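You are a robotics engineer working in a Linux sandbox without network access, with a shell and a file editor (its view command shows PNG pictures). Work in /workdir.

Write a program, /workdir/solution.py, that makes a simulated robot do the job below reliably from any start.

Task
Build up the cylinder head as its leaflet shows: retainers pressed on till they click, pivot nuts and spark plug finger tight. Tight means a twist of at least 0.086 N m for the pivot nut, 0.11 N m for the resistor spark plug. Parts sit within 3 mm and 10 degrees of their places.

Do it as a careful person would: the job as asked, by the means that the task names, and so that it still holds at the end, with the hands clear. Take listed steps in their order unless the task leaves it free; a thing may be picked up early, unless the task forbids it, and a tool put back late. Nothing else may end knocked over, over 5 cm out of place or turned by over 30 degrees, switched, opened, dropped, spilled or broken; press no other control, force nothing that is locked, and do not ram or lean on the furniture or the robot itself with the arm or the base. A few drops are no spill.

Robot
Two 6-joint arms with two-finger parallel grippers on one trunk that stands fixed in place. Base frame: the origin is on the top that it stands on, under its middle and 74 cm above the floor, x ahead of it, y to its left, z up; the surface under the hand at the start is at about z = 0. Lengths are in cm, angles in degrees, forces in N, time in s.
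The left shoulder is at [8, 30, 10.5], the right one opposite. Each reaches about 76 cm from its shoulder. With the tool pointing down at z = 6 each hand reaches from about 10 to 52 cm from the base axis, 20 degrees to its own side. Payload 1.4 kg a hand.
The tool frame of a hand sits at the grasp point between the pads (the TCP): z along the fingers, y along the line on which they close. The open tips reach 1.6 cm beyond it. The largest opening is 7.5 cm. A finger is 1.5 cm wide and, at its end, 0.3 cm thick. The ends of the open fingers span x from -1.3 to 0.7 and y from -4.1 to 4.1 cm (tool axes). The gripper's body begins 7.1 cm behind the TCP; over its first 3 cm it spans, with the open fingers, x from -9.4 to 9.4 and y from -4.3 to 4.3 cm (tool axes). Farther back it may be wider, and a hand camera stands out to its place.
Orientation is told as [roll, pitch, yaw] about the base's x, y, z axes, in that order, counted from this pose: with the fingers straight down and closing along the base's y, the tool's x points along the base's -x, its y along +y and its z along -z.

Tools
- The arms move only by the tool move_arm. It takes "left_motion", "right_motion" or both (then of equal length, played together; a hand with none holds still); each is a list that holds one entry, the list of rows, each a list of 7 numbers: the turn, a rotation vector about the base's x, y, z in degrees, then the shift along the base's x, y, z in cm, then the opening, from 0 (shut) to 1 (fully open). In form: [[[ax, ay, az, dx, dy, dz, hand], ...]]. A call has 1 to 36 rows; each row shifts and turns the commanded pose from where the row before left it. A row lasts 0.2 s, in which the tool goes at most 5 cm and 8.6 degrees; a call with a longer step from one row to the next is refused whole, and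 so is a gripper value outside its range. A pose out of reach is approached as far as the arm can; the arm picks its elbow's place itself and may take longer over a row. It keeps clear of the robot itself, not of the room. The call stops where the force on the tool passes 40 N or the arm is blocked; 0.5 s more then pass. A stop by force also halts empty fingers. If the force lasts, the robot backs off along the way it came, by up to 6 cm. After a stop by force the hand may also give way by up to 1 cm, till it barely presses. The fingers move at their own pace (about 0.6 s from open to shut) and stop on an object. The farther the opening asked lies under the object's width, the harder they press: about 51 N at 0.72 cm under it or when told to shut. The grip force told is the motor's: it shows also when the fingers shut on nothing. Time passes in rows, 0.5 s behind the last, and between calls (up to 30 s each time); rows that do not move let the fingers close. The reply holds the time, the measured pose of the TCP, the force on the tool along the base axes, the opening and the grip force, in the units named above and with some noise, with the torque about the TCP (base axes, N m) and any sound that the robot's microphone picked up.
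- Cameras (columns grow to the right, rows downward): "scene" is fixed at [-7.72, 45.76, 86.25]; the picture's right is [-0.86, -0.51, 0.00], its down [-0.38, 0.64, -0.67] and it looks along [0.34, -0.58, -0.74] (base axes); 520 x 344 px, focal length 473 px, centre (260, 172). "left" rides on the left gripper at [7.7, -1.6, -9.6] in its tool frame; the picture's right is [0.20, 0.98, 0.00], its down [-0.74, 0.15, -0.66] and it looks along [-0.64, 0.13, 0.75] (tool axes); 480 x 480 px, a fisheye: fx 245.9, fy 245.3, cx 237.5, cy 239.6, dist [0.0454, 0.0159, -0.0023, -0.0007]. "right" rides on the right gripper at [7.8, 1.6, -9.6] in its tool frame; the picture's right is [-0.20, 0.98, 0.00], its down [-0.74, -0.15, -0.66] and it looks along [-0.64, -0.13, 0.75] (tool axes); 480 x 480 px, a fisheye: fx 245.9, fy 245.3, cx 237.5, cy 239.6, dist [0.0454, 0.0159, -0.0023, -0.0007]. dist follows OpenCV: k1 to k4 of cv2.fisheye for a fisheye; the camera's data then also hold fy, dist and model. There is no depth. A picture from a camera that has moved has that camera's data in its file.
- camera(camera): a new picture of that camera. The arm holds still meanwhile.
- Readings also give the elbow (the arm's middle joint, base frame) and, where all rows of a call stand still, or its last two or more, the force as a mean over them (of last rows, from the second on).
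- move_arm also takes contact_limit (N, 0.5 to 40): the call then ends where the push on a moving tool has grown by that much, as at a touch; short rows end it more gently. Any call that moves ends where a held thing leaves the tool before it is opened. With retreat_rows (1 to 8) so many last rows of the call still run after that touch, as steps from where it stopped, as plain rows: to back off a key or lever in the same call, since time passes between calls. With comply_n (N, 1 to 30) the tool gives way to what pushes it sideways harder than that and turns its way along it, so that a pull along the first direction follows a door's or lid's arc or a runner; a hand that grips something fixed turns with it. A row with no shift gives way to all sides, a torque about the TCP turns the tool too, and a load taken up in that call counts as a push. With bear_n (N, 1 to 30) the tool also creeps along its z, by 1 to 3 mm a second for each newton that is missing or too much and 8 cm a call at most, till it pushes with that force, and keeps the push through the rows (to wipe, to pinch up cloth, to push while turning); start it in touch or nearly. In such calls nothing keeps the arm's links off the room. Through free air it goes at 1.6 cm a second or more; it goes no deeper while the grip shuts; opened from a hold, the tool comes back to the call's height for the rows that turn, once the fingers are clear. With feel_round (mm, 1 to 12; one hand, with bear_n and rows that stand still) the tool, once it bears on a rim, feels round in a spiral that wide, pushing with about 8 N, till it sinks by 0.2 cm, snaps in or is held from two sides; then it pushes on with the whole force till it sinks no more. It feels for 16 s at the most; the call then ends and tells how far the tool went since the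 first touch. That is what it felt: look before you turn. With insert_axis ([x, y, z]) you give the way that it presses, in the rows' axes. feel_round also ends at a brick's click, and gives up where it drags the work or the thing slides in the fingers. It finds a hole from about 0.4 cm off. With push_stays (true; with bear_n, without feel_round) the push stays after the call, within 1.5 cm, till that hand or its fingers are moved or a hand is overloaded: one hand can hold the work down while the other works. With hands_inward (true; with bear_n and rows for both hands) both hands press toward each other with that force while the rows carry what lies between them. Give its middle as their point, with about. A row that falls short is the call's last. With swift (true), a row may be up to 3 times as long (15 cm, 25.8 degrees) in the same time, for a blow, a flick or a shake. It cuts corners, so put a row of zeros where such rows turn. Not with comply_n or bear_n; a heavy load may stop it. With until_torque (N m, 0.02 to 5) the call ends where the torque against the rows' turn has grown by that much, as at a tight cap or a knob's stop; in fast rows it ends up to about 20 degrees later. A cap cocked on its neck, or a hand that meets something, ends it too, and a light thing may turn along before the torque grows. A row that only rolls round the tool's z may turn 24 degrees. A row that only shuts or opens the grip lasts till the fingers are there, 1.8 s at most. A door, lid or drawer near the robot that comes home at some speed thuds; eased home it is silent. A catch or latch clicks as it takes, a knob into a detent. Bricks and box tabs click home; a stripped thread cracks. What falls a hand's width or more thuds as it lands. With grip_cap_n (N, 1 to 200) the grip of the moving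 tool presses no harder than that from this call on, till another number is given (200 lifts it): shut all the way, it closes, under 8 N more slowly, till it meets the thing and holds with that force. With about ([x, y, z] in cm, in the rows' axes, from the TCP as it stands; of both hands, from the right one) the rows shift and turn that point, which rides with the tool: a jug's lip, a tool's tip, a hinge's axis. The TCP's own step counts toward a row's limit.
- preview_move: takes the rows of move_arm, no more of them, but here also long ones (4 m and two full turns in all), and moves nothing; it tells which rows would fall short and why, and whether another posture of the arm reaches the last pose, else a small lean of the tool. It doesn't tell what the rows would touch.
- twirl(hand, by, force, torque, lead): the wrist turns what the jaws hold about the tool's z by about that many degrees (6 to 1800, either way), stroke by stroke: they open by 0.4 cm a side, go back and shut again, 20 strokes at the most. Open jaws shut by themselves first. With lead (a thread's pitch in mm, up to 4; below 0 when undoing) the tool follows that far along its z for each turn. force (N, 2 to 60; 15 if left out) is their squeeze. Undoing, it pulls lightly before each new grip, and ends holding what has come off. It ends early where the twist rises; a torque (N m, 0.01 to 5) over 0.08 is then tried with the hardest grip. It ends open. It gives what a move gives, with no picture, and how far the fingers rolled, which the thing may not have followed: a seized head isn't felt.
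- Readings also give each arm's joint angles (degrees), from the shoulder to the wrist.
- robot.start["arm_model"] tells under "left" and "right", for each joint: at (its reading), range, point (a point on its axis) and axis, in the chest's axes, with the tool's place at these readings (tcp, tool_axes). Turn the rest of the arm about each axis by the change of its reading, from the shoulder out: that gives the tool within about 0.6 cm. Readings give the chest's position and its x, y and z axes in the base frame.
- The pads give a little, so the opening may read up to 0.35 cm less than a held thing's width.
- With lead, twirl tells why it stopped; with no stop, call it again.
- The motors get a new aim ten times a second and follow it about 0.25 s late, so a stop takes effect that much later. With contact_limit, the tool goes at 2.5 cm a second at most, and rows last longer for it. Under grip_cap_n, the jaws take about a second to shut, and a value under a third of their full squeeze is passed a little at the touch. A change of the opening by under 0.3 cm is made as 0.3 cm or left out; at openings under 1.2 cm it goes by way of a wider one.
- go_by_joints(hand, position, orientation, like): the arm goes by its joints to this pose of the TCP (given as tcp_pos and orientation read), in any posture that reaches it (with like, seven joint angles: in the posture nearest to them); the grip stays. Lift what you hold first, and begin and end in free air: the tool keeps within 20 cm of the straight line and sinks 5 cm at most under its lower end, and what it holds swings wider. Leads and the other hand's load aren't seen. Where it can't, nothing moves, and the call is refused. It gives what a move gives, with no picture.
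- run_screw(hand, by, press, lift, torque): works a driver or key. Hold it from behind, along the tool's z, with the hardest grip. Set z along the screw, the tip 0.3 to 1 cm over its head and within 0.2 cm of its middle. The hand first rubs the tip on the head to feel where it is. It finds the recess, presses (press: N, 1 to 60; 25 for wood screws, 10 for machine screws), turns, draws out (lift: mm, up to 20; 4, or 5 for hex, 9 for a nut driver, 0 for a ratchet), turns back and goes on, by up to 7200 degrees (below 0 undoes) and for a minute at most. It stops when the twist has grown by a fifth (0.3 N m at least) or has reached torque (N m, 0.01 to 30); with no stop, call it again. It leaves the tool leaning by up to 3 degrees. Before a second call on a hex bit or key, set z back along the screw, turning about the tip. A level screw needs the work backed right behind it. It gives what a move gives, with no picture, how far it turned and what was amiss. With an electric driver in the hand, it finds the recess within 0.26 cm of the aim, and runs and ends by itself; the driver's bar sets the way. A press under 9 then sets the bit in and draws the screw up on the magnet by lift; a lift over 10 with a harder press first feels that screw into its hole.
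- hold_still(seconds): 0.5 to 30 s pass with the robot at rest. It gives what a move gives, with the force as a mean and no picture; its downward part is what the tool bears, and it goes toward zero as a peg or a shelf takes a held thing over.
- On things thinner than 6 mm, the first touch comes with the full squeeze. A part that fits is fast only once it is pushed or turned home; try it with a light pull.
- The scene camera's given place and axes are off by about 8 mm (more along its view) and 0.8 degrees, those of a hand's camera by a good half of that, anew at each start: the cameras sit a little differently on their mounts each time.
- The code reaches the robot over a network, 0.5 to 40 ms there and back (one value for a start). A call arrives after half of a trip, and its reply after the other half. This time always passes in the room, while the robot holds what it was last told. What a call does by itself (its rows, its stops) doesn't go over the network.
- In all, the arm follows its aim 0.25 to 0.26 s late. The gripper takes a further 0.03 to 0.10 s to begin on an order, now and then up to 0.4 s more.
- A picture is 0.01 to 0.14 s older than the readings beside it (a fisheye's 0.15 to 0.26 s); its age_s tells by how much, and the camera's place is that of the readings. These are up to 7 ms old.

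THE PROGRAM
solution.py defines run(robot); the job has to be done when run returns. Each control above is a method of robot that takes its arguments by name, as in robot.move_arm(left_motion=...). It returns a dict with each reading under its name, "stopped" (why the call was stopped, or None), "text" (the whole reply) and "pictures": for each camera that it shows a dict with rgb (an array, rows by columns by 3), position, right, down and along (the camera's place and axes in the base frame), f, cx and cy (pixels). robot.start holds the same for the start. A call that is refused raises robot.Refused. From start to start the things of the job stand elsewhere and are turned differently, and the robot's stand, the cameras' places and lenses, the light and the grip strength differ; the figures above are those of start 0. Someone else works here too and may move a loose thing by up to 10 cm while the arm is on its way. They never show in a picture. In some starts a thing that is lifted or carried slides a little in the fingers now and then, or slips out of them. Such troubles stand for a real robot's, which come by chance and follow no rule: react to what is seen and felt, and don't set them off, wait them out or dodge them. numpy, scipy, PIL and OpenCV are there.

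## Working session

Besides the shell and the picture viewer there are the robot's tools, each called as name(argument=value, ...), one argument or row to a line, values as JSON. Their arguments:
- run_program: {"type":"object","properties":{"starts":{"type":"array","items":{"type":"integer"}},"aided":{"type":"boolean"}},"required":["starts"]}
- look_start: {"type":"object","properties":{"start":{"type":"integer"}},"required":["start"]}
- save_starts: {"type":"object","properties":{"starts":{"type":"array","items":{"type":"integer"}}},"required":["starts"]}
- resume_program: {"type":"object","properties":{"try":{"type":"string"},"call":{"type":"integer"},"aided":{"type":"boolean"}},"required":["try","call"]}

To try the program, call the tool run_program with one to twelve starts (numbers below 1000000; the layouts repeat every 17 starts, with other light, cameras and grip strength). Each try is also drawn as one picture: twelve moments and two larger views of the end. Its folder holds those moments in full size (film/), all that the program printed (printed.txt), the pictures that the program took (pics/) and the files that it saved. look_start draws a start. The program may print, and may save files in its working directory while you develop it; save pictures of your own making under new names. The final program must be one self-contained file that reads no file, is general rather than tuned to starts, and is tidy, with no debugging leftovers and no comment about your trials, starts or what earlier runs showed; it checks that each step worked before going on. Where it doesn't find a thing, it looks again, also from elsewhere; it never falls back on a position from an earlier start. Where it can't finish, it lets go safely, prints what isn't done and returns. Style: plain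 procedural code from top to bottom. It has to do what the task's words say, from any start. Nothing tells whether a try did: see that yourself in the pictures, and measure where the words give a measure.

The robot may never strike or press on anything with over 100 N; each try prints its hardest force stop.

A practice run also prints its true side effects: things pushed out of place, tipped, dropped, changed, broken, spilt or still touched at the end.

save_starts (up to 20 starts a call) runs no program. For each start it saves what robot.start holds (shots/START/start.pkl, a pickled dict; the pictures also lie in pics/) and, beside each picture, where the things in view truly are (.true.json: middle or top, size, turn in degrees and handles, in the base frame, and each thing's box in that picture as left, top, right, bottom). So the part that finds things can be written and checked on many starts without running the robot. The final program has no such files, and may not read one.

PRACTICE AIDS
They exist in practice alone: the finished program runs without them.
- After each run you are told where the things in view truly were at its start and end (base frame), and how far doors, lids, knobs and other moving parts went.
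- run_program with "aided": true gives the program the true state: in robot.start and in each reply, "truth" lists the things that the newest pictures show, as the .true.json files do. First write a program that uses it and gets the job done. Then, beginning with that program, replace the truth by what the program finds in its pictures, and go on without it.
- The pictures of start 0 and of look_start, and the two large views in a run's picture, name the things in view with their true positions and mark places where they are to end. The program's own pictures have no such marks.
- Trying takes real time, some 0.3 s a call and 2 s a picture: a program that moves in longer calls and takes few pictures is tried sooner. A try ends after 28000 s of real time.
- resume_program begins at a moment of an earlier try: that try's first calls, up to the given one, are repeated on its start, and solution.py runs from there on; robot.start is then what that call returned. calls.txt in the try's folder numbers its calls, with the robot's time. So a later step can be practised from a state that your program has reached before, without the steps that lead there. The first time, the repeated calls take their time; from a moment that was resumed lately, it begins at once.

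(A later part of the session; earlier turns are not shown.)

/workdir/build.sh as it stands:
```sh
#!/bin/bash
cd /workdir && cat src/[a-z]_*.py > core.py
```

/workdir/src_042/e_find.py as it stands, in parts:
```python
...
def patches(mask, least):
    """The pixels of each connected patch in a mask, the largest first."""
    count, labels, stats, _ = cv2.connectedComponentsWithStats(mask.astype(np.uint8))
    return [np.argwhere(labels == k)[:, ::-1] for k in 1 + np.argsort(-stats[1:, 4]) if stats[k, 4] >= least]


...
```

```bash
cd /workdir && cat src/c_see.py; sed -n '1,/^PARTS/p' src/b_shapes.py
```

```text
# ---------------------------------------------------------------- fitting shapes to the hand cameras' pictures

def to_pixels(view, points):
    radius = np.hypot(points[:, 0], points[:, 1]) + 1e-12
    angle = np.arctan2(radius, points[:, 2]).clip(0, 1.9)
    bent = angle * np.polyval([*view["dist"][::-1], 1], angle ** 2)
    return points[:, :2] * (bent / radius)[:, None] * [view["f"], view["fy"]] + [view["cx"], view["cy"]]


def to_rays(view, pixels):
    flat = (np.asarray(pixels, float) - [view["cx"], view["cy"]]) / [view["f"], view["fy"]]
    angle = bent = norm(flat, axis=1)
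    for _ in range(8):
        angle = bent / np.polyval([*view["dist"][::-1], 1], angle ** 2)
    return np.c_[unit(flat) * np.sin(angle)[:, None], np.cos(angle)]


def in_picture(view, pixels):
    return (pixels > 4).all(axis=1) & (pixels < 475).all(axis=1) & (norm(pixels - [view["cx"], view["cy"]], axis=1) < 272)


def crossed(form, eye, points, grow=-0.02, far=1.0):
    """Which of a shape's solids lie on the line of sight to each point."""
    near = form["planes"][:, :3] @ eye + form["planes"][:, 3] - grow
    fall = near - (points @ form["planes"][:, :3].T + form["planes"][:, 3] - grow)
    cut = near / np.where(abs(fall) < 1e-9, 1e-9, fall)
    enter = np.maximum.reduceat(np.where(fall > 0, cut, np.where(near > 0, np.inf, 0)), form["firsts"], axis=1)
    leave = np.minimum.reduceat(np.where(fall < 0, cut, far), form["firsts"], axis=1)
    return enter < np.minimum(leave, far)


def unhidden(points, screens):
    """Which points (camera's frame) no screen hides. A screen is a shape, its pose and a margin."""
    free, rays = np.ones(len(points), bool), unit(points)
    for form, pose, margin in screens:
        back, middle = inv(pose), carry(pose, [form["middle"]])[0]
        near = free & (norm(middle - rays * (rays @ middle).clip(0)[:, None], axis=1) < form["radius"] + 2 * abs(margin))
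        if near.any():
            free[near] = ~crossed(form, back[:3, 3], carry(back, points[near]), margin).any(axis=1)
    return free


def edge_points(view, form, pose, screens, gap):
    """Points along the edges that a shape shows at a pose in the camera's frame, gap pixels apart."""
    eye, (first, last) = inv(pose)[:3, 3], form["ends"].swapaxes(0, 1)
    facing = np.einsum("ekj,ej->ek", form["normals"], eye - first) > 0
    outline = facing[:, 0] != facing[:, 1]
    looks = np.where(outline, form["looks"][:, 0], np.where(facing[:, 0], form["looks"][:, 1], UNSEEN))
    edges = np.flatnonzero(looks)
    lengths = norm(to_pixels(view, carry(pose, first[edges])) - to_pixels(view, carry(pose, last[edges])), axis=1) / gap
    marks = np.r_[0, np.cumsum(lengths)]
    along = np.arange(0.5, marks[-1])
    which = np.searchsorted(marks, along) - 1
    edges = edges[which]
    points = first[edges] + ((along - marks[which]) / lengths[which])[:, None] * (last - first)[edges]
    pixels = to_pixels(view, carry(pose, points))
    keep = in_picture(view, pixels) & unhidden(carry(pose, points), [(form, pose, -0.02), *screens])
    edges, points, pixels = edges[keep], points[keep], pixels[keep]
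    ways = unit(last - first)[edges]
    normals = unit(to_pixels(view, carry(pose, points + 0.01 * ways)) - pixels)[:, ::-1] * [-1, 1]
    outward = np.where(form["owners"][edges, None] < 0, np.cross(ways, form["normals"][edges, 0]), form["normals"][edges].sum(axis=1))
    normals *= np.sign(((to_pixels(view, carry(pose, points + 0.01 * outward)) - pixels) * normals).sum(axis=1) + 1e-12)[:, None]
    behind = crossed(form, eye, carry(inv(pose), to_rays(view, pixels + 0.8 * normals)), 0, 1e3)
    keep = ~((behind & (form["outlines"] == looks[edges, None])).any(axis=1) & outline[edges] & (looks[edges] != ANY))
    return dict(points=points[keep], pixels=pixels[keep], normals=normals[keep], looks=looks[edges][keep])


def edge_strength(view, edge, reach):
    """How much the picture resembles each point's edge, every half pixel along its normal."""
    steps = np.arange(-reach - 1, reach + 1.01, 0.5)
    colour = 0
    for side in (-1, 0, 1):
        spots = (edge["pixels"] + side * edge["normals"][:, ::-1] * [1, -1])[:, None] + steps[:, None] * edge["normals"][:, None]
        colour = colour + cv2.remap(view["image"], spots.astype(np.float32), None, cv2.INTER_LINEAR, borderMode=cv2.BORDER_REPLICATE) / 3
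    rise, level = colour[:, 3:-1] - colour[:, 1:-3], (colour[:, 4:] + colour[:, :-4]) / 2 + 15
    lighter = rise.mean(axis=2) / level.mean(axis=2)
    bluer = rise[..., 2] / level[..., 2] - rise[..., 0] / level[..., 0]
    looks = edge["looks"][:, None]
    dark, grey = lighter.clip(0), 2 * (-bluer).clip(0)
    strengths = {DARK: dark, GREY: grey, STEEL: np.hypot(0.6 * dark, grey), BRASS: np.hypot(2 * bluer.clip(0), 0.5 * lighter),
                 PALE: np.hypot((-rise[..., 2] / level[..., 2]).clip(0), grey)}
    return steps[2:-2], np.select([looks == look for look in strengths], list(strengths.values()), np.hypot(lighter, 2 * bluer))


def edge_peaks(steps, strength):
    before, middle, after = strength[:, :-2], strength[:, 1:-1], strength[:, 2:]
    peak = (middle > before) & (middle >= after) & (middle > 0.035)
    places = steps[1:-1] + 0.25 * (before - after) / np.where(peak, before - 2 * middle + after, -1)
    weights = np.where(peak, middle ** 2 / (middle ** 2 + 0.01), 0)
    best = np.argsort(-weights, axis=1)[:, :6]
    return np.take_along_axis(places, best, axis=1), np.take_along_axis(weights, best, axis=1)


def nearest_peak(places, weights, expected, blur):
    share = weights * np.exp(-0.5 * ((places - expected[:, None]) / blur) ** 2)
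    total = share.sum(axis=1)
    return (share * places).sum(axis=1) / (total + 1e-9), total / (total + 0.15)


def edge_slopes(view, pose, edge):
    """How the points move along their normals as the shape shifts and turns in its own frame."""
    seen = carry(pose, edge["points"])
    slopes = np.stack([((to_pixels(view, seen + 1e-3 * pose[:3, k]) - edge["pixels"]) * edge["normals"]).sum(axis=1)
                       for k in range(3)], axis=1) * 1e3
    return np.c_[slopes, np.radians(np.cross(edge["points"], slopes))]


def fit(view, form, pose, trust, screens=(), blurs=(4, 2, 1, 0.6), prior=None, gap=2.0, others=()):
    """Draws a shape (posed in the camera's frame) onto the picture's edges; trust weighs the prior pose.

    Others are further views, each with this camera's pose in its own frame and with its screens. Gives
    the pose, the share of its edges that were found, and the weight of what the pictures tell.
    """
    prior = pose if prior is None else prior
    for blur in blurs:
        found = []
        for picture, link, hiders in [(view, np.eye(4), screens), *others]:
            edge = edge_points(picture, form, link @ pose, hiders, gap)
            if len(edge["pixels"]) >= 8:
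                found.append((*edge_peaks(*edge_strength(picture, edge, np.ceil(3 * blur + 1))), edge_slopes(picture, link @ pose, edge)))
        if not found:
            return pose, 0.0, np.zeros((6, 6))
        *peaks, slopes = map(np.concatenate, zip(*found))
        home, step = to_step(inv(pose) @ prior), np.zeros(6)
        for _ in range(10):
            places, weights = nearest_peak(*peaks, slopes @ step, blur)
            weighted = slopes.T * weights / (4 * blur ** 2)
            step = np.linalg.solve(weighted @ slopes + trust, weighted @ places + trust @ home)
        pose = pose @ from_step(step)
    return pose, nearest_peak(*peaks, slopes @ step, 0.6)[1].mean(), weighted @ slopes


def evidence(views, form, pose):
    """How much the views, as fit takes them, speak for a pose: hidden edges count as if they were found by chance."""
    total = 0
    for weight, (view, link, screens) in zip((1,) if len(views) == 1 else (0.67, 1.33), views):
        edge = edge_points(view, form, link @ pose, [], 1.5)
        shown = unhidden(carry(link @ pose, edge["points"]), screens)
        if shown.sum() >= 8:
            found = nearest_peak(*edge_peaks(*edge_strength(view, edge, 3)), np.zeros(len(shown)), 0.6)[1]
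            total += weight * (shown * (found - 0.55)).mean()
    return total


def likeness(view, form, pose, screens):
    """How well the contrast in the picture follows all the lines that a shape shows at a pose, and no others."""
    loops, sharp = form["owners"] < 0, (form["normals"][:, 0] * form["normals"][:, 1]).sum(axis=1) < 0.75
    lines = edge_points(view, dict(form, looks=ANY * np.c_[~loops, sharp | loops]), pose, screens, 0.7)["pixels"]
    if len(lines) < 8:
        return 0.0
    around = np.argwhere(cv2.dilate(silhouette(view, form, pose).astype(np.uint8), np.ones((9, 9))))
    shade = np.log(cv2.GaussianBlur(view["image"], (0, 0), 0.7) + 15)
    contrast = np.hypot(cv2.Sobel(shade, -1, 1, 0), cv2.Sobel(shade, -1, 0, 1)).mean(axis=2)[tuple(around.T)]
    return np.corrcoef(np.exp(-0.5 * (cKDTree(lines).query(around[:, ::-1])[0] / 1.8) ** 2), contrast / (contrast + 0.25))[0, 1]


def shift_scores(view, edge, shifts):
    """How well the picture bears out the edges as they shift along their normals, for each row of shifts."""
    steps, strength = edge_strength(view, edge, int(abs(shifts).max()) + 2)
    strength = cv2.GaussianBlur((strength ** 2 / (strength ** 2 + 0.01)).astype(np.float32), (9, 1), 3)
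    return strength[np.arange(len(strength)), ((shifts - steps[0]) * 2).round().astype(int)].mean(axis=1)


def best_shifts(view, form, pose, screens, reach, count):
    """The scores and poses to which sliding the shape across the picture, by up to reach pixels, fits it best."""
    edge = edge_points(view, form, pose, screens, 3)
    if len(edge["pixels"]) < 8:
        return []
    grid = np.arange(-reach, reach + 0.1, 1.5)
    shifts = np.stack(np.meshgrid(grid, grid), axis=-1).reshape(-1, 2)
    scores, middle, found = shift_scores(view, edge, shifts @ edge["normals"].T), edge["pixels"].mean(axis=0), []
    for _ in range(count):
        shift = shifts[scores.argmax()]
        turn = np.degrees(np.cross(*to_rays(view, [middle, middle + shift])))
        found.append((scores.max(), from_step(np.r_[0, 0, 0, turn]) @ pose))
        scores[norm(shifts - shift, axis=1) < 6] = 0
    return found


def search(view, form, guesses, trust, screens, reach, blurs=(3, 2, 1, 0.6), count=3, gap=2.0):
    """The best fit of a shape within reach pixels of any of the guesses, as fit gives it."""
    starts = [(score, start, guess) for guess in guesses
              for score, start in (best_shifts(view, form, guess, screens, reach, count) if reach else [(0, guess)])]
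    fits = [fit(view, form, start, trust, screens, blurs, guess, gap)
            for _, start, guess in sorted(starts, key=lambda start: -start[0])[:count]]
    return max(fits, key=lambda result: result[1], default=(guesses[0], 0.0, np.zeros((6, 6))))


def within(*spreads):
    """The trust in a pose that may be off by so much along and about its own axes."""
    return np.diag(np.array(spreads, float) ** -2.0)


def trust_in(pose, *spreads):
    """The trust in a pose whose spreads are told along and about the axes of the frame that it is given in."""
    change = np.kron(np.eye(2), pose[:3, :3])
    change[:3, 3:] = np.radians(np.cross(pose[:3, 3], pose[:3, :3].T).T)
    return change.T @ within(*spreads) @ change


def view_of(hand, picture):
    other = other_than(hand)
    return dict(picture, hand=hand, image=picture["rgb"].astype(np.float32), joints=joints_now(hand), width=width_now(hand),
                other_joints=joints_now(other), other_width=width_now(other))


def look(hand):
    return view_of(hand, JOB["robot"].camera(camera=hand)["pictures"][hand])


def camera_of(view, state=None):
    return true_pose(view["hand"], view["joints"], state) @ ARM[view["hand"]]["mount"]


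def find_mount(view):
    """Where the camera sits on its gripper, from a picture of the open fingers."""
    guess = inv(MOUNT[view["hand"]])
    trust = trust_in(guess, 0.4, 0.4, 0.4, 0.3, 0.3, 0.3)
    return inv(fit(view, hand_shape(round(view["width"], 1)), guess, trust, blurs=(10, 7, 4, 2, 1, 0.6))[0])


def add_thing(kind, **facts):
    THINGS.append(dict(facts, kind=kind, shape=SHAPES[kind]))
    return THINGS[-1]


def things_of(kind):
    return [thing for thing in THINGS if thing["kind"] == kind]


def things_but(skip):
    return [thing for thing in THINGS if not any(thing is skipped for skipped in skip)]


def loose_things():
    return [thing for thing in THINGS if "merit" in thing and "on_head" not in thing]


def forget(thing):
    THINGS[:] = things_but([thing])


def middle_of(thing):
    return carry(place_of(thing), [thing["shape"]["middle"]])[0]


def place_of(thing):
    """A thing's pose in the room, or in the hand that holds it."""
    for hand in HANDS:
        if ARM[hand]["held"] is thing:
            return tool_now(hand) @ thing["in_hand"]
    return head_pose() @ thing["on_head"] if "on_head" in thing else thing["pose"]


def link_poses(hand, joints):
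    shoulder = at(*ARM[hand]["base"]) @ rz(joints[0]) @ at(ARM[hand]["shoulder"][0], 0, ARM[hand]["shoulder"][1]) @ ry(joints[1])
    return shoulder, shoulder @ at(z=ARM[hand]["links"][0]) @ ry(joints[2])


def screens_in(view, skip=(), margin=0.1):
    """All that may hide something in a view."""
    hand, other, back = view["hand"], other_than(view["hand"]), inv(camera_of(view))
    links = (*link_poses(other, view["other_joints"]), link_poses(hand, view["joints"])[0])
    return [(hand_shape(round(view["width"], 1)), inv(ARM[hand]["mount"]), 0.15 + margin / 4),
            (hand_shape(round(view["other_width"], 1)), back @ true_pose(other, view["other_joints"]), 0.1 + 1.5 * margin),
            *[(SHAPES["link"], back @ pose, margin) for pose in links],
            *[(thing["shape"], back @ place_of(thing), margin) for thing in things_but(skip)]]


def shown_share(view, form, pose, screens):
    """How much of a shape is in the picture and unhidden."""
    points = carry(pose, form["dots"])
    return (in_picture(view, to_pixels(view, points)) & unhidden(points, screens)).mean()


def learn_from(view, pose, told):
    """Calibrates the arm by the head's pose in its camera's frame."""
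    weight = inv(inv(told + 1e-6 * np.eye(6)) + inv(within(0.08, 0.08, 0.08, 0.25, 0.25, 0.2)))
    calibrate(lambda state: to_step(inv(pose) @ inv(camera_of(view, state)) @ head_pose(state)), weight)


def see_head(view, reaches=(4, 12), learn=False):
    """Notes where the head is by this arm's reckoning, seeking it within so many pixels. False if the view doesn't show it."""
    screens, guess, fits = screens_in(view, things_of("head")), inv(camera_of(view)) @ head_pose(), []
    for reach in reaches:
        if all(score < 0.6 for _, score, _ in fits):
            trust, blurs = trust_in(at(z=-10), *[0.035 * reach] * 3, *[0.12 * reach] * 3), (5, 3, 2, 1, 0.6)[2 * (reach < 10):]
            fits.append(search(view, SHAPES["head"], [guess], trust, screens, reach, blurs, gap=3))
    pose, score, told = max(fits, key=lambda result: result[1])
    if score > 0.55 and learn:
        learn_from(view, pose, told)
    ARM[view["hand"]]["head"] = camera_of(view) @ (pose if score > 0.45 else guess)
    return score > 0.55


# ---------------------------------------------------------------- shapes

UNSEEN, ANY, DARK, GREY, STEEL, BRASS, PALE = range(7)
DECK = 8.42
STUD_TOP = 13.94
SIDES = (-2.1, 2.1)
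VALVE_X, ROD_X, PLUG_X = -2.5, 2.0, -7.2
ROD_LENGTH = 11.5
PITCH = 0.125
ROD_HOLES = (-2.2, 2.2)
MOUNT = {
    "left": from_axes([7.8, -1.6, -9.65], [[0.203, 0.979, 0], [-0.738, 0.153, -0.657], [-0.643, 0.133, 0.754]]),
    "right": from_axes([7.8, 1.6, -9.65], [[-0.203, 0.979, 0], [-0.738, -0.153, -0.657], [-0.643, -0.133, 0.754]]),
}


def ring(radius, z, x=0.0, y=0.0, corners=20):
    angle = np.arange(corners) * 2 * np.pi / corners
    return np.c_[x + radius * np.cos(angle), y + radius * np.sin(angle), np.full(corners, z)]


def drum(radius, low, high, x=0.0, y=0.0, corners=20):
    return np.r_[ring(radius, low, x, y, corners), ring(radius, high, x, y, corners)]


def block(x0, x1, y0, y1, z0, z1):
    return np.array([[x, y, z] for x in (x0, x1) for y in (y0, y1) for z in (z0, z1)], float)


def rounded(x0, x1, half, radius, z):
    centres = [(x1 - radius, half - radius), (x0 + radius, half - radius),
               (x0 + radius, radius - half), (x1 - radius, radius - half)]
    return np.concatenate([np.roll(ring(radius, z, x, y, 24), -6 * k, axis=0)[:7] for k, (x, y) in enumerate(centres)])


def shape(solids, loops=()):
    """Convex solids (corners, look of the outline, look of the creases) and flat loops (corners, look)."""
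    ends, normals, looks, owners, planes = [], [], [], [], []
    for owner, (corners, outline, crease) in enumerate(solids):
        hull = ConvexHull(corners)
        for i, neighbours in enumerate(hull.neighbors):
            for k, j in enumerate(neighbours):
                bend = hull.equations[i, :3] @ hull.equations[j, :3]
                if j > i and bend < 0.99999:
                    ends.append(corners[np.delete(hull.simplices[i], k)])
                    normals.append(hull.equations[[i, j], :3])
                    looks.append([outline, crease if bend < 0.75 else UNSEEN])
                    owners.append(owner)
        planes.append(hull.equations[np.unique(hull.equations.round(5), axis=0, return_index=True)[1]])
    for corners, look in loops:
        normal = unit(np.cross(corners[1] - corners[0], corners[len(corners) // 2] - corners[0]))
        for pair in zip(corners, np.roll(corners, -1, axis=0)):
            ends.append(pair)
            normals.append([normal, normal])
            looks.append([UNSEEN, look])
            owners.append(-1)
    dots = np.concatenate([np.linspace(a, b, int(norm(b - a) / 0.5) + 2) for a, b in ends])
    middle = (dots.min(axis=0) + dots.max(axis=0)) / 2
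    return dict(ends=np.array(ends), normals=np.array(normals), looks=np.array(looks), owners=np.array(owners),
                planes=np.concatenate(planes), firsts=np.cumsum([0] + [len(p) for p in planes[:-1]]),
                outlines=np.array([solid[1] for solid in solids]), corners=np.concatenate([s[0] for s in solids]),
                dots=thinned(dots, 0.45),
                splits=np.cumsum([len(solid[0]) for solid in solids[:-1]], dtype=int),
                middle=middle, radius=norm(dots - middle, axis=1).max())


def distances_to(form, points):
    """About how far each point is outside a shape; below zero inside it."""
    depths = points @ form["planes"][:, :3].T + form["planes"][:, 3]
    return np.maximum.reduceat(depths, form["firsts"], axis=1).min(axis=1)


def head_shape():
    """Origin on the table between the studs, x toward the holes for the push rods."""
    top = rounded(-8.8, 4.4, 5.5, 1.4, DECK)
    solids = [(np.r_[top, top - [0, 0, 0.25]], UNSEEN, UNSEEN),
              (np.r_[rounded(-8.7, 4.3, 5.4, 1.4, DECK - 0.1), rounded(-8.7, 4.3, 5.4, 1.4, 2.4)], UNSEEN, UNSEEN),
              (block(-9.15, 5.1, -6.55, 6.55, 0, 1), GREY, UNSEEN)]
    loops = [(top, GREY), (ring(0.71, DECK, PLUG_X), DARK), (ring(1.3, DECK, PLUG_X, corners=28), ANY),
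             (rounded(-4.19, 3.46, 4.18, 1, DECK + 0.45), ANY), (rounded(-4.61, 3.88, 4.6, 1.42, DECK + 0.45), ANY)]
    for y in SIDES:
        solids += [(drum(0.58, DECK, 12.29, 0, y), DARK, UNSEEN), (drum(0.415, 12.29, STUD_TOP, 0, y), DARK, UNSEEN),
                   (drum(0.745, DECK, 9.09, VALVE_X, y), ANY, UNSEEN), (drum(0.3, DECK, 10.5, VALVE_X, y), ANY, UNSEEN),
                   (drum(0.26, 10.5, 12.31, VALVE_X, y), ANY, UNSEEN)]
        loops.append((ring(0.418, DECK, ROD_X, y), DARK))
    return shape(solids, loops)


def guide_shape():
    """Origin between the holes for the studs, x toward the channel."""
    solids = [(block(-0.96, 0.965, -3.31, 3.31, 0, 0.21), BRASS, UNSEEN),
              (block(0.965, 3.035, -3.31, 3.31, 1.36, 1.61), BRASS, ANY),
              (block(0.965, 1.165, -3.31, 3.31, 0, 1.36), BRASS, UNSEEN),
              (block(2.835, 3.035, -3.31, 3.31, 0, 1.36), BRASS, UNSEEN)]
    return shape(solids, [loop for y in SIDES for loop in ((ring(0.64, 0.21, 0, y), ANY), (ring(0.376, 1.61, ROD_X, y), DARK),
                                                            (ring(0.64, 0, 0, y)[::-1], ANY), (ring(0.376, 1.36, ROD_X, y)[::-1], ANY))])


def rocker_shape():
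    """Origin under the hole, x toward the dome for the push rod."""
    half = np.r_[ring(0.88, 0, ROD_X, corners=16)[:5], [[-1.2, 0.92, 0], [-3.06, 0.62, 0]]]
    plate = np.r_[half, half * [1, -1, 1]]
    wall = np.array([[x, y, z] for y in (0.78, 0.9)
                     for x, z in ((-1.09, 0.76), (-1.09, 1.38), (-0.72, 1.69), (0.76, 1.69), (2.01, 1.07), (2.01, 0.76))])
    lug = block(-2.95, -1.92, 0.38, 0.62, 0, 0.49)
    solids = [np.r_[plate + [0, 0, 0.49], plate + [0, 0, 0.76]], wall, wall * [1, -1, 1], lug, lug * [1, -1, 1],
              np.r_[ring(0.57, 0.76, ROD_X), ring(0.43, 1.04, ROD_X), ring(0.17, 1.19, ROD_X)], drum(0.66, 0.1, 0.49, ROD_X)]
    pad = block(-3.03, -2.03, -0.45, 0.45, 0.79, 0.79)[[0, 4, 6, 2]]
    return shape([(corners, STEEL, UNSEEN) for corners in solids], [(ring(0.43, 0.76), DARK), (ring(0.43, 0.49)[::-1], DARK), (pad, ANY)])


def rod_shape():
    end = np.r_[ring(0.1, 0.02, corners=12), ring(0.23, 0.1, corners=12), ring(0.3, 0.3, corners=12)]
    return shape([(np.r_[end, [0, 0, ROD_LENGTH] - end], ANY, UNSEEN)])


@lru_cache(None)
def coil_shape(phase):
    """The gleam along a spring's wire: six turns, of which the outer ones are closed."""
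    turn = np.arange(0, 2161, 30)
    height = np.interp(turn, [0, 260, 400, 1760, 1900, 2160], [0.11, 0.23, 0.4, 2.6, 2.77, 2.89])
    cuts = carry(rz(turn + phase) @ at(1.03, 0, height) @ rx(90), ring(0.09, 0, corners=6))
    form = shape([(np.r_[first, last], PALE, UNSEEN) for first, last in zip(cuts, cuts[1:])])
    lengthwise = norm(form["ends"][:, 0] - form["ends"][:, 1], axis=1) > 0.3
    return dict(form, **{key: form[key][lengthwise] for key in ("ends", "normals", "looks", "owners")})


def leaflet_shape():
    """An easel of card; x points away from the reader."""
    corners = np.array([[x, y, z] for y in (-21.15, 21.15) for x, z in ((-9.62, 0.08), (5.2, 26.45), (9.6, 0))])
    form = shape([(corners, UNSEEN, UNSEEN)], [(corners[[0, 1, 4, 3]], GREY)])
    front = np.linspace(np.linspace(corners[0], corners[1], 20), np.linspace(corners[3], corners[4], 20), 29)
    return dict(form, dots=np.r_[form["dots"], front.reshape(-1, 3)])


SHAPES = {
    "head": head_shape(),
    "leaflet": leaflet_shape(),
    "shoulder": shape([(block(-3.6, 3.6, -10, 10, 0, 0.8), UNSEEN, UNSEEN), (drum(5.2, 0, 14), UNSEEN, UNSEEN),
                       (drum(7.4, 8, 16), UNSEEN, UNSEEN)]),
    "mast": shape([(drum(radius, low, high), UNSEEN, UNSEEN)
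                   for radius, low, high in ((5.4, 0, 3.5), (3.2, 0, 8), (5.2, 8, 50))]),
    "link": shape([(block(-4.5, 4.5, -4.5, 4.5, -4, 30), UNSEEN, UNSEEN)]),
    "stand": shape([(block(-1.6, 1.6, -8.4, 4.05, 0, 2.6), ANY, ANY), (block(-1.58, 1.58, -9.55, 5.2, 0, 0.1), ANY, UNSEEN)],
                   [(ring(0.37, 2.6, 0, y), DARK) for y in ROD_HOLES] + [(ring(0.7, 2.6, 0, -6.6), DARK)]),
    "guide": guide_shape(),
    "rocker": rocker_shape(),
    "rod": rod_shape(),
    "spring": shape([(drum(1.08, 0.03, 2.97), GREY, UNSEEN)]),
    "retainer": shape([(np.r_[drum(1.09, 0.54, 0.84), drum(1.03, 0.48, 0.9)], BRASS, UNSEEN), (drum(0.68, 0, 0.5), BRASS, UNSEEN)],
                      [(ring(0.35, 0.9), ANY), (ring(0.35, 0)[::-1], ANY)]),
    "nut": shape([(carry(rz(30), drum(0.866, 1.16, 2.36, corners=6)), BRASS, ANY),
                  (np.r_[ring(0.57, 0), drum(0.665, 0.3, 1.16)], BRASS, UNSEEN)],
                 [(ring(0.425, 0)[::-1], DARK), (ring(0.425, 2.36), DARK)]),
    "plug": shape([(drum(0.69, 0, 1.19), DARK, UNSEEN), (drum(1.015, 1.19, 1.95), ANY, UNSEEN),
                   (drum(1.03, 1.95, 3.05), UNSEEN, UNSEEN), (np.r_[ring(0.65, 3.05), ring(0.59, 6.38)], PALE, UNSEEN),
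                   (drum(0.23, 6.38, 7.3), ANY, UNSEEN)]),
}


@lru_cache(128)
def hand_shape(width):
    """The gripper in the tool's frame at an opening, with its camera."""
    def section(z, front, back, inner, outer, outer_back):
        return np.array([[front, inner, z], [front, outer, z], [back, inner, z], [back, outer_back, z]])

    tip, middle = section(1.455, 0.603, -0.575, 0.008, 0.289, 0.289), section(-0.943, 0.561, -2.654, 0.069, 0.707, 0.5)
    root = section(-5.1, 0.632, -6.469, 0.36, 2.339, 1.5)
    finger = [(np.r_[tip, middle], DARK), (np.r_[middle, root], DARK), (block(-6, 0.9, 0.1, 2.6, -7.4, -4.8), UNSEEN)]
    solids = [((corners + [0, width / 2, 0]) * [1, side, 1], look, UNSEEN) for side in (1, -1) for corners, look in finger]
    return shape(solids + [(block(-9.4, 0.6, -4.6, 4.6, -10, -6.6), UNSEEN, UNSEEN),
                           (drum(2.833, -17, -9.8, -4.4, corners=40), DARK, UNSEEN)])


# ---------------------------------------------------------------- the parts and their places

ROUND = np.arange(0, 360, 15)
X_AXIS, Y_AXIS, Z_AXIS = np.eye(3)[:, None]
RADIAL = ring(1, 0, corners=24)[:12]

# rests: how a part lies on the table, and how else it may lie after a fall. grips: where the pads meet it, the lines
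# on which they may close, the width and how far the pads' point lies beyond the tool's; the first grip is the one to
# fit it with. gates: the heights at which it may catch on its way down. seat: the height at which it is let go.
# shows: the share of its edges by which it is known to be there. twist: the torque at which it counts as tight.
# plain: by how much its usual rest is favoured in a picture merely for showing few lines.
PARTS = {
```

```bash
cd /workdir && ./build.sh && python3 - <<'E'
import ast,re
src=open('core.py').read(); tree=ast.parse(src)
names=[n.name for n in tree.body if isinstance(n,ast.FunctionDef)]
for n in tree.body:
    if isinstance(n,ast.Assign):
        for t in n.targets:
            names+= [e.id for e in ast.walk(t) if isinstance(e,ast.Name)]
for n in names:
    if len(re.findall(r'\b'+n+r'\b',src))<2: print('unused',n)
for f in [n for n in ast.walk(tree) if isinstance(n,ast.FunctionDef)]:
    st={e.id for e in ast.walk(f) if isinstance(e,ast.Name) and isinstance(e.ctx,ast.Store)}|{a.arg for a in f.args.args}
    ld={e.id for e in ast.walk(f) if isinstance(e,ast.Name) and isinstance(e.ctx,ast.Load)}
    if st-ld-{'_'}: print(f.name,st-ld)
print(max(len(l) for l in src.split('\n')), len(src.split('\n')))
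E
```

```text
unused run
patches {'count', '_'}
151 2173
```

```bash
cd /workdir && sed -i 's/    count, labels, stats, _ = cv2.connectedComponentsWithStats/    _, labels, stats, _ = cv2.connectedComponentsWithStats/' src/e_find.py && ./build.sh && cp -r src src_046 && printf "import sys; sys.path.insert(0,'/workdir')\nfrom dv import run\n" > solution.py && python3 -c "import core"
```

```text
(no output)
```

run_program(
  starts=[115,116,117,118,119,120,121,122,123,124,125,126],
  aided=true,
)

```text
start 115: the program ran to its end; ended at 3060 s after 1340 calls; force stops 0; side effects: none; picture: runs/046_start115/film.png
truly, at the start (base frame, cm): push rod guide middle [41.5, 24.4, 0.8], turned -68.0 degrees; valve spring middle [37.4, 4.0, 1.5], turned 132.0 degrees; push rod middle [31.1, -9.7, 6.1], turned -90.0 degrees; rocker arm middle [14.6, -19.8, 0.9], turned 25.0 degrees; valve spring middle [24.7, 21.4, 1.5], turned 19.0 degrees; push rod middle [31.1, -14.1, 6.1], turned -90.0 degrees; rocker arm middle [22.2, -22.4, 0.9], turned 26.0 degrees; spring retainer middle [30.4, 22.3, 0.5], turned -118.0 degrees; pivot nut middle [11.6, 16.4, 0.8], turned 71.0 degrees; spring retainer middle [-0.6, 21.2, 0.5], turned 15.0 degrees; pivot nut middle [35.8, -12.6, 0.8], turned -161.0 degrees; resistor spark plug middle [16.9, -15.6, 0.9], turned 175.0 degrees; cylinder head leaflet middle [51.1, -3.1, 13.3], turned -91.0 degrees
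truly, at the end (base frame, cm): push rod guide middle [28.0, 6.0, 9.3], turned -90.0 degrees; valve spring middle [24.5, 3.9, 10.0], turned -166.0 degrees; rocker arm middle [26.8, 8.1, 13.0], turned -89.0 degrees; valve spring middle [24.5, 8.1, 10.0], turned 12.0 degrees; rocker arm middle [26.9, 3.9, 12.9], turned -93.0 degrees; spring retainer middle [24.5, 3.9, 11.6], turned -127.0 degrees; pivot nut middle [27.0, 8.1, 14.0], turned -12.0 degrees; spring retainer middle [24.5, 8.1, 11.6], turned -171.0 degrees; pivot nut middle [27.0, 3.9, 13.9], turned -162.0 degrees; resistor spark plug middle [19.8, 6.0, 11.0], turned -173.0 degrees
END calls 1340 pics 348 t 3060.3 cpu 410

start 116: the program ran to its end; ended at 1929 s after 1028 calls; force stops 0; side effects: none; picture: runs/046_start116/film.png
truly, at the start (base frame, cm): push rod guide middle [46.0, 21.4, 0.8], turned 88.0 degrees; valve spring middle [26.8, 8.3, 1.5], turned 77.0 degrees; push rod middle [41.1, -19.7, 6.1], turned -90.0 degrees; rocker arm middle [36.9, 11.0, 0.9], turned -173.0 degrees; valve spring middle [43.7, 7.7, 1.5], turned -20.0 degrees; push rod middle [41.1, -24.1, 6.1], turned -90.0 degrees; rocker arm middle [22.0, -14.0, 0.9], turned 47.0 degrees; spring retainer middle [26.9, 16.0, 0.5], turned 60.0 degrees; pivot nut middle [25.5, -41.6, 0.8], turned 57.0 degrees; spring retainer middle [47.3, -9.9, 0.5], turned 56.0 degrees; pivot nut middle [19.4, -26.5, 0.8], turned -5.0 degrees; resistor spark plug middle [31.6, -24.7, 0.9], turned -103.0 degrees; cylinder head leaflet middle [61.1, 7.6, 13.3], turned -87.0 degrees
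truly, at the end (base frame, cm): push rod guide middle [38.1, -4.0, 9.3], turned -90.0 degrees; valve spring middle [34.5, -6.1, 10.0], turned 16.0 degrees; push rod middle [39.0, -1.9, 6.7], turned -90.0 degrees; rocker arm middle [36.9, -1.9, 13.0], turned -87.0 degrees; valve spring middle [34.6, -1.9, 10.0], turned -4.0 degrees; rocker arm middle [36.9, -6.1, 13.0], turned -89.0 degrees; spring retainer middle [34.5, -1.9, 11.6], turned 40.0 degrees; pivot nut middle [37.0, -6.1, 14.0], turned 148.0 degrees; spring retainer middle [34.5, -6.1, 11.6], turned 29.0 degrees; pivot nut middle [37.0, -1.9, 14.0], turned 75.0 degrees; resistor spark plug middle [29.8, -4.0, 11.0], turned 79.0 degrees
END calls 1028 pics 277 t 1929.5 cpu 140

start 117: the program ran to its end; ended at 2553 s after 1262 calls; force stops 0; side effects: none; picture: runs/046_start117/film.png
truly, at the start (base frame, cm): push rod guide middle [47.4, 2.8, 0.8], turned -114.0 degrees; valve spring middle [26.0, 37.6, 1.5], turned 114.0 degrees; push rod middle [41.1, 0.3, 6.1], turned -90.0 degrees; rocker arm middle [38.3, -19.7, 0.9], turned -63.0 degrees; valve spring middle [29.6, 27.0, 1.5], turned 107.0 degrees; push rod middle [41.1, -4.1, 6.1], turned -90.0 degrees; rocker arm middle [35.1, 1.0, 0.9], turned 63.0 degrees; spring retainer middle [39.6, 33.3, 0.5], turned 95.0 degrees; pivot nut middle [14.6, -8.4, 0.8], turned -49.0 degrees; spring retainer middle [41.7, 26.0, 0.5], turned -94.0 degrees; pivot nut middle [18.7, 13.3, 0.8], turned -123.0 degrees; resistor spark plug middle [24.5, 10.8, 0.9], turned -155.0 degrees; cylinder head leaflet middle [65.6, 8.8, 13.3], turned -80.0 degrees
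truly, at the end (base frame, cm): push rod guide middle [38.0, 16.0, 9.3], turned -90.0 degrees; valve spring middle [34.5, 13.9, 10.0], turned -15.0 degrees; rocker arm middle [36.8, 13.9, 13.0], turned -90.0 degrees; valve spring middle [34.6, 18.1, 10.0], turned -60.0 degrees; rocker arm middle [36.9, 18.2, 13.0], turned -91.0 degrees; spring retainer middle [34.5, 13.9, 11.6], turned 78.0 degrees; pivot nut middle [37.0, 13.9, 13.9], turned -159.0 degrees; spring retainer middle [34.5, 18.1, 11.6], turned 24.0 degrees; pivot nut middle [37.0, 18.1, 14.0], turned 10.0 degrees; resistor spark plug middle [29.8, 16.0, 11.0], turned -15.0 degrees
END calls 1262 pics 340 t 2553.0 cpu 239

start 118: the program ran to its end; ended at 2621 s after 1270 calls; force stops 0; side effects: none; picture: runs/046_start118/film.png
truly, at the start (base frame, cm): push rod guide middle [44.1, 26.2, 0.8], turned -78.0 degrees; valve spring middle [37.4, 10.0, 1.5], turned 28.0 degrees; push rod middle [41.1, -14.7, 6.1], turned -90.0 degrees; rocker arm middle [32.7, -19.8, 0.9], turned -93.0 degrees; push rod middle [41.1, -19.1, 6.1], turned -90.0 degrees; rocker arm middle [30.9, -40.3, 0.9], turned -129.0 degrees; spring retainer middle [49.8, 2.4, 0.5], turned 77.0 degrees; pivot nut middle [20.5, -25.6, 0.8], turned 84.0 degrees; spring retainer middle [45.3, 12.4, 0.5], turned 100.0 degrees; pivot nut middle [46.1, -6.8, 0.8], turned 151.0 degrees; resistor spark plug middle [32.5, -24.6, 0.9], turned -161.0 degrees; cylinder head leaflet middle [66.0, -4.2, 13.3], turned -98.0 degrees
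truly, at the end (base frame, cm): push rod guide middle [38.1, 1.0, 9.3], turned -90.0 degrees; valve spring middle [34.5, 3.1, 10.0], turned 149.0 degrees; push rod middle [39.1, 3.1, 6.7], turned -91.0 degrees; rocker arm middle [36.9, 3.1, 13.0], turned -90.0 degrees; valve spring middle [34.6, -1.1, 10.0], turned 14.0 degrees; push rod middle [39.0, -1.1, 6.7], turned -76.0 degrees; rocker arm middle [36.9, -1.1, 13.0], turned -87.0 degrees; spring retainer middle [34.5, 3.1, 11.6], turned 106.0 degrees; pivot nut middle [37.0, -1.1, 13.9], turned 138.0 degrees; spring retainer middle [34.5, -1.1, 11.6], turned 63.0 degrees; pivot nut middle [37.0, 3.1, 14.0], turned -16.0 degrees; resistor spark plug middle [29.8, 1.0, 11.0], turned 106.0 degrees
END calls 1270 pics 360 t 2620.8 cpu 210

start 119: the program ran to its end; ended at 2076 s after 1021 calls; force stops 0; side effects: none; picture: runs/046_start119/film.png
truly, at the start (base frame, cm): push rod guide middle [18.5, -20.9, 0.8], turned 128.0 degrees; valve spring middle [11.9, 1.8, 1.5], turned 93.0 degrees; push rod middle [36.1, -19.7, 6.1], turned -90.0 degrees; rocker arm middle [34.9, 7.4, 0.9], turned -61.0 degrees; valve spring middle [18.5, -4.7, 1.5], turned -126.0 degrees; push rod middle [36.1, -24.1, 6.1], turned -90.0 degrees; rocker arm middle [25.6, -28.9, 0.9], turned -12.0 degrees; spring retainer middle [43.2, -18.2, 0.5], turned 29.0 degrees; pivot nut middle [8.5, -3.3, 0.8], turned 129.0 degrees; spring retainer middle [37.0, 14.4, 0.5], turned -1.0 degrees; pivot nut middle [45.9, -27.5, 0.8], turned 19.0 degrees; resistor spark plug middle [42.7, -9.3, 0.9], turned -6.0 degrees; cylinder head leaflet middle [61.7, -1.3, 13.3], turned -89.0 degrees
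truly, at the end (base frame, cm): push rod guide middle [33.1, -4.1, 9.3], turned -90.0 degrees; valve spring middle [29.5, -1.9, 10.0], turned -31.0 degrees; rocker arm middle [31.9, -1.9, 13.0], turned -90.0 degrees; valve spring middle [29.6, -6.1, 10.0], turned -117.0 degrees; rocker arm middle [31.9, -6.1, 13.0], turned -93.0 degrees; spring retainer middle [29.5, -6.1, 11.6], turned -47.0 degrees; pivot nut middle [32.0, -6.1, 14.0], turned 9.0 degrees; spring retainer middle [29.5, -1.9, 11.6], turned -8.0 degrees; pivot nut middle [32.0, -1.9, 13.9], turned 63.0 degrees; resistor spark plug middle [24.8, -4.0, 11.0], turned -29.0 degrees
END calls 1021 pics 271 t 2076.3 cpu 198

start 120: the program ran to its end; ended at 2092 s after 1025 calls; force stops 0; side effects: none; picture: runs/046_start120/film.png
truly, at the start (base frame, cm): push rod guide middle [26.9, 3.1, 0.8], turned 12.0 degrees; valve spring middle [38.3, 35.2, 1.5], turned 62.0 degrees; push rod middle [41.1, 0.3, 6.1], turned -90.0 degrees; rocker arm middle [27.1, -20.9, 0.9], turned -8.0 degrees; valve spring middle [21.6, 8.5, 1.5], turned 169.0 degrees; push rod middle [41.1, -4.1, 6.1], turned -90.0 degrees; rocker arm middle [49.3, -2.1, 0.9], turned 144.0 degrees; spring retainer middle [39.2, 30.5, 0.5], turned -66.0 degrees; pivot nut middle [46.9, -9.3, 0.8], turned 4.0 degrees; spring retainer middle [47.7, 10.2, 0.5], turned -22.0 degrees; pivot nut middle [36.6, -21.7, 0.8], turned -42.0 degrees; resistor spark plug middle [48.8, 18.3, 0.9], turned -171.0 degrees; cylinder head leaflet middle [65.0, 20.7, 13.3], turned -90.0 degrees
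truly, at the end (base frame, cm): push rod guide middle [38.0, 16.0, 9.3], turned -90.0 degrees; valve spring middle [34.5, 18.1, 10.0], turned 47.0 degrees; rocker arm middle [36.9, 13.9, 13.0], turned -90.0 degrees; valve spring middle [34.5, 13.9, 10.0], turned -131.0 degrees; rocker arm middle [36.9, 18.1, 13.0], turned -90.0 degrees; spring retainer middle [34.5, 13.9, 11.6], turned -81.0 degrees; pivot nut middle [37.0, 18.1, 13.9], turned 153.0 degrees; spring retainer middle [34.5, 18.1, 11.6], turned -68.0 degrees; pivot nut middle [37.0, 13.9, 13.9], turned -160.0 degrees; resistor spark plug middle [29.8, 16.0, 11.0], turned 124.0 degrees
END calls 1025 pics 281 t 2091.7 cpu 209

start 121: the program ran to its end; ended at 1945 s after 986 calls; force stops 0; side effects: none; picture: runs/046_start121/film.png
truly, at the start (base frame, cm): push rod guide middle [19.4, 1.0, 0.8], turned -97.0 degrees; valve spring middle [41.3, 31.9, 1.5], turned -130.0 degrees; push rod middle [41.1, -9.7, 6.1], turned -90.0 degrees; rocker arm middle [54.4, -15.9, 0.9], turned -11.0 degrees; valve spring middle [47.4, 3.1, 1.5], turned -11.0 degrees; push rod middle [41.1, -14.1, 6.1], turned -90.0 degrees; rocker arm middle [22.3, 16.6, 0.9], turned -42.0 degrees; spring retainer middle [34.7, 20.8, 0.5], turned -170.0 degrees; pivot nut middle [36.6, -4.4, 0.8], turned 9.0 degrees; spring retainer middle [41.1, 18.3, 0.5], turned 123.0 degrees; pivot nut middle [49.6, -4.2, 0.8], turned 124.0 degrees; resistor spark plug middle [24.2, -3.5, 0.9], turned 33.0 degrees; cylinder head leaflet middle [65.4, 13.9, 13.3], turned -82.0 degrees
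truly, at the end (base frame, cm): push rod guide middle [38.0, 6.0, 9.3], turned -90.0 degrees; valve spring middle [34.5, 3.9, 10.0], turned -131.0 degrees; rocker arm middle [36.9, 8.1, 13.0], turned -90.0 degrees; valve spring middle [34.5, 8.1, 10.0], turned 64.0 degrees; rocker arm middle [36.8, 3.9, 13.0], turned -90.0 degrees; spring retainer middle [34.5, 3.9, 11.6], turned -171.0 degrees; pivot nut middle [37.0, 3.9, 14.0], turned 77.0 degrees; spring retainer middle [34.5, 8.1, 11.6], turned 123.0 degrees; pivot nut middle [37.0, 8.1, 14.0], turned 3.0 degrees; resistor spark plug middle [29.8, 6.0, 11.0], turned 123.0 degrees
END calls 986 pics 272 t 1944.6 cpu 148

start 122: the program ran to its end; ended at 1993 s after 1033 calls; force stops 0; side effects: none; picture: runs/046_start122/film.png
truly, at the start (base frame, cm): push rod guide middle [4.9, -10.8, 0.8], turned -6.0 degrees; valve spring middle [10.8, -1.4, 1.5], turned 171.0 degrees; push rod middle [31.1, -24.7, 6.1], turned -90.0 degrees; rocker arm middle [12.4, -17.7, 0.9], turned -19.0 degrees; valve spring middle [37.0, -9.1, 1.5], turned 74.0 degrees; push rod middle [31.1, -29.1, 6.1], turned -90.0 degrees; rocker arm middle [18.5, 12.5, 0.9], turned -148.0 degrees; spring retainer middle [15.0, -1.7, 0.5], turned -69.0 degrees; pivot nut middle [16.0, -27.2, 0.8], turned 143.0 degrees; spring retainer middle [37.9, -4.3, 0.5], turned -82.0 degrees; pivot nut middle [26.0, -36.3, 0.8], turned -28.0 degrees; resistor spark plug middle [36.1, -25.3, 0.9], turned -7.0 degrees; cylinder head leaflet middle [54.2, -12.2, 13.3], turned -97.0 degrees
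truly, at the end (base frame, cm): push rod guide middle [28.1, -9.1, 9.3], turned -91.0 degrees; valve spring middle [24.5, -6.9, 10.0], turned -66.0 degrees; push rod middle [29.0, -11.2, 6.7], turned -76.0 degrees; rocker arm middle [26.9, -6.9, 13.0], turned -90.0 degrees; valve spring middle [24.5, -11.1, 10.0], turned -15.0 degrees; push rod middle [29.1, -6.9, 6.7], turned -60.0 degrees; rocker arm middle [26.9, -11.1, 13.0], turned -90.0 degrees; spring retainer middle [24.5, -6.9, 11.6], turned 19.0 degrees; pivot nut middle [27.0, -6.9, 14.0], turned -28.0 degrees; spring retainer middle [24.5, -11.1, 11.6], turned -156.0 degrees; pivot nut middle [27.0, -11.1, 14.0], turned 67.0 degrees; resistor spark plug middle [19.8, -9.0, 11.0], turned -170.0 degrees
END calls 1032 pics 292 t 1993.2 cpu 183

start 123: the program ran to its end; ended at 2520 s after 1224 calls; force stops 0; side effects: none; picture: runs/046_start123/film.png
truly, at the start (base frame, cm): push rod guide middle [48.0, 3.0, 0.8], turned 86.0 degrees; valve spring middle [38.9, 6.6, 1.5], turned 72.0 degrees; push rod middle [41.1, -19.7, 6.1], turned -90.0 degrees; rocker arm middle [26.3, 9.9, 0.9], turned -66.0 degrees; valve spring middle [32.6, 25.9, 1.5], turned 100.0 degrees; push rod middle [41.1, -24.1, 6.1], turned -90.0 degrees; rocker arm middle [46.5, -9.3, 0.9], turned 110.0 degrees; spring retainer middle [40.4, 14.7, 0.5], turned 40.0 degrees; pivot nut middle [46.6, -30.5, 0.8], turned 166.0 degrees; spring retainer middle [20.2, -16.2, 0.5], turned -61.0 degrees; pivot nut middle [36.6, -33.5, 0.8], turned -53.0 degrees; resistor spark plug middle [20.4, -1.6, 0.9], turned -104.0 degrees; cylinder head leaflet middle [64.4, -3.2, 13.3], turned -98.0 degrees
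truly, at the end (base frame, cm): push rod guide middle [38.1, -4.0, 9.3], turned -91.0 degrees; valve spring middle [34.5, -1.9, 10.0], turned -151.0 degrees; push rod middle [39.0, -2.0, 6.7], turned -91.0 degrees; rocker arm middle [36.8, -6.1, 13.0], turned -90.0 degrees; valve spring middle [34.5, -6.1, 10.0], turned 53.0 degrees; push rod middle [39.0, -6.2, 6.7], turned -75.0 degrees; rocker arm middle [36.9, -1.9, 13.0], turned -90.0 degrees; spring retainer middle [34.5, -1.9, 11.6], turned 53.0 degrees; pivot nut middle [37.0, -1.9, 14.0], turned 60.0 degrees; spring retainer middle [34.5, -6.1, 11.6], turned -136.0 degrees; pivot nut middle [37.0, -6.1, 14.0], turned -164.0 degrees; resistor spark plug middle [29.8, -4.0, 11.0], turned 81.0 degrees
END calls 1224 pics 336 t 2519.7 cpu 224

start 124: the program ran to its end; ended at 1995 s after 999 calls; force stops 0; side effects: none; picture: runs/046_start124/film.png
truly, at the start (base frame, cm): push rod guide middle [24.6, 13.5, 0.8], turned 97.0 degrees; valve spring middle [39.0, 12.8, 1.5], turned -55.0 degrees; push rod middle [41.1, -19.7, 6.1], turned -90.0 degrees; rocker arm middle [17.5, -7.3, 0.9], turned -49.0 degrees; valve spring middle [37.2, 20.4, 1.5], turned -139.0 degrees; push rod middle [41.1, -24.1, 6.1], turned -90.0 degrees; rocker arm middle [32.2, -32.3, 0.9], turned 48.0 degrees; spring retainer middle [43.6, 8.5, 0.5], turned 4.0 degrees; pivot nut middle [20.0, -15.5, 0.8], turned -48.0 degrees; spring retainer middle [34.0, 7.5, 0.5], turned -36.0 degrees; pivot nut middle [30.8, -25.6, 0.8], turned -64.0 degrees; resistor spark plug middle [26.6, -15.9, 0.9], turned -28.0 degrees; cylinder head leaflet middle [60.4, -11.3, 13.3], turned -88.0 degrees
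truly, at the end (base frame, cm): push rod guide middle [38.1, -4.0, 9.3], turned -90.0 degrees; valve spring middle [34.5, -6.1, 10.0], turned -84.0 degrees; push rod middle [39.0, -2.0, 6.7], turned -74.0 degrees; rocker arm middle [36.8, -6.1, 13.0], turned -93.0 degrees; valve spring middle [34.5, -2.0, 10.0], turned -126.0 degrees; rocker arm middle [36.9, -2.0, 13.0], turned -90.0 degrees; spring retainer middle [34.5, -1.9, 11.6], turned 8.0 degrees; pivot nut middle [37.0, -1.9, 14.0], turned 79.0 degrees; spring retainer middle [34.5, -6.1, 11.6], turned -39.0 degrees; pivot nut middle [37.0, -6.1, 14.0], turned 62.0 degrees; resistor spark plug middle [29.8, -4.0, 11.0], turned 76.0 degrees
END calls 999 pics 269 t 1995.4 cpu 146

start 125: the program ran to its end; ended at 2079 s after 1082 calls; force stops 0; side effects: none; picture: runs/046_start125/film.png
truly, at the start (base frame, cm): push rod guide middle [42.0, 20.2, 0.8], turned -83.0 degrees; valve spring middle [14.2, 9.7, 1.5], turned -136.0 degrees; push rod middle [41.1, -9.7, 6.1], turned -90.0 degrees; rocker arm middle [24.7, -1.6, 0.9], turned -145.0 degrees; valve spring middle [36.4, 22.0, 1.5], turned -64.0 degrees; push rod middle [41.1, -14.1, 6.1], turned -90.0 degrees; rocker arm middle [26.6, -24.7, 0.9], turned -93.0 degrees; spring retainer middle [23.7, 8.0, 0.5], turned 114.0 degrees; pivot nut middle [33.2, -12.9, 0.8], turned -126.0 degrees; spring retainer middle [46.9, 4.8, 0.5], turned 124.0 degrees; pivot nut middle [25.3, -36.3, 0.8], turned 99.0 degrees; resistor spark plug middle [31.6, -21.2, 0.9], turned -116.0 degrees; cylinder head leaflet middle [65.2, 4.4, 13.3], turned -85.0 degrees
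truly, at the end (base frame, cm): push rod guide middle [38.0, 6.0, 9.3], turned -90.0 degrees; valve spring middle [34.5, 8.1, 10.0], turned -31.0 degrees; rocker arm middle [36.9, 3.8, 13.0], turned -90.0 degrees; valve spring middle [34.5, 3.9, 10.0], turned -46.0 degrees; rocker arm middle [36.9, 8.1, 12.9], turned -88.0 degrees; spring retainer middle [34.5, 8.1, 11.6], turned 99.0 degrees; pivot nut middle [37.0, 3.9, 13.9], turned -26.0 degrees; spring retainer middle [34.5, 3.9, 11.6], turned -148.0 degrees; pivot nut middle [37.0, 8.1, 13.9], turned 136.0 degrees; resistor spark plug middle [29.8, 6.0, 11.0], turned 110.0 degrees
END calls 1082 pics 308 t 2078.8 cpu 165

start 126: the program ran to its end; ended at 2176 s after 1082 calls; force stops 0; side effects: none; picture: runs/046_start126/film.png
truly, at the start (base frame, cm): push rod guide middle [47.7, 14.3, 0.8], turned -99.0 degrees; valve spring middle [38.3, 41.2, 1.5], turned -158.0 degrees; push rod middle [41.1, 0.3, 6.1], turned -90.0 degrees; rocker arm middle [13.1, -18.8, 0.9], turned 112.0 degrees; valve spring middle [19.7, 15.6, 1.5], turned -162.0 degrees; push rod middle [41.1, -4.1, 6.1], turned -90.0 degrees; rocker arm middle [16.2, 2.5, 0.9], turned 36.0 degrees; spring retainer middle [23.4, 8.9, 0.5], turned -45.0 degrees; pivot nut middle [22.4, -10.6, 0.8], turned 147.0 degrees; spring retainer middle [42.2, 27.8, 0.5], turned -21.0 degrees; pivot nut middle [25.4, 1.4, 0.8], turned 164.0 degrees; resistor spark plug middle [46.3, 1.1, 0.9], turned -116.0 degrees; cylinder head leaflet middle [65.2, 14.1, 13.3], turned -100.0 degrees
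truly, at the end (base frame, cm): push rod guide middle [38.0, 16.0, 9.3], turned -90.0 degrees; valve spring middle [34.5, 13.9, 10.0], turned 130.0 degrees; rocker arm middle [36.9, 18.2, 13.0], turned -90.0 degrees; valve spring middle [34.5, 18.1, 10.0], turned -71.0 degrees; rocker arm middle [36.9, 13.9, 12.9], turned -88.0 degrees; spring retainer middle [34.5, 13.9, 11.6], turned 9.0 degrees; pivot nut middle [37.0, 13.9, 13.9], turned 108.0 degrees; spring retainer middle [34.5, 18.1, 11.6], turned -36.0 degrees; pivot nut middle [37.0, 18.1, 14.0], turned 13.0 degrees; resistor spark plug middle [29.8, 16.0, 11.0], turned 10.0 degrees
END calls 1082 pics 290 t 2175.8 cpu 169
```

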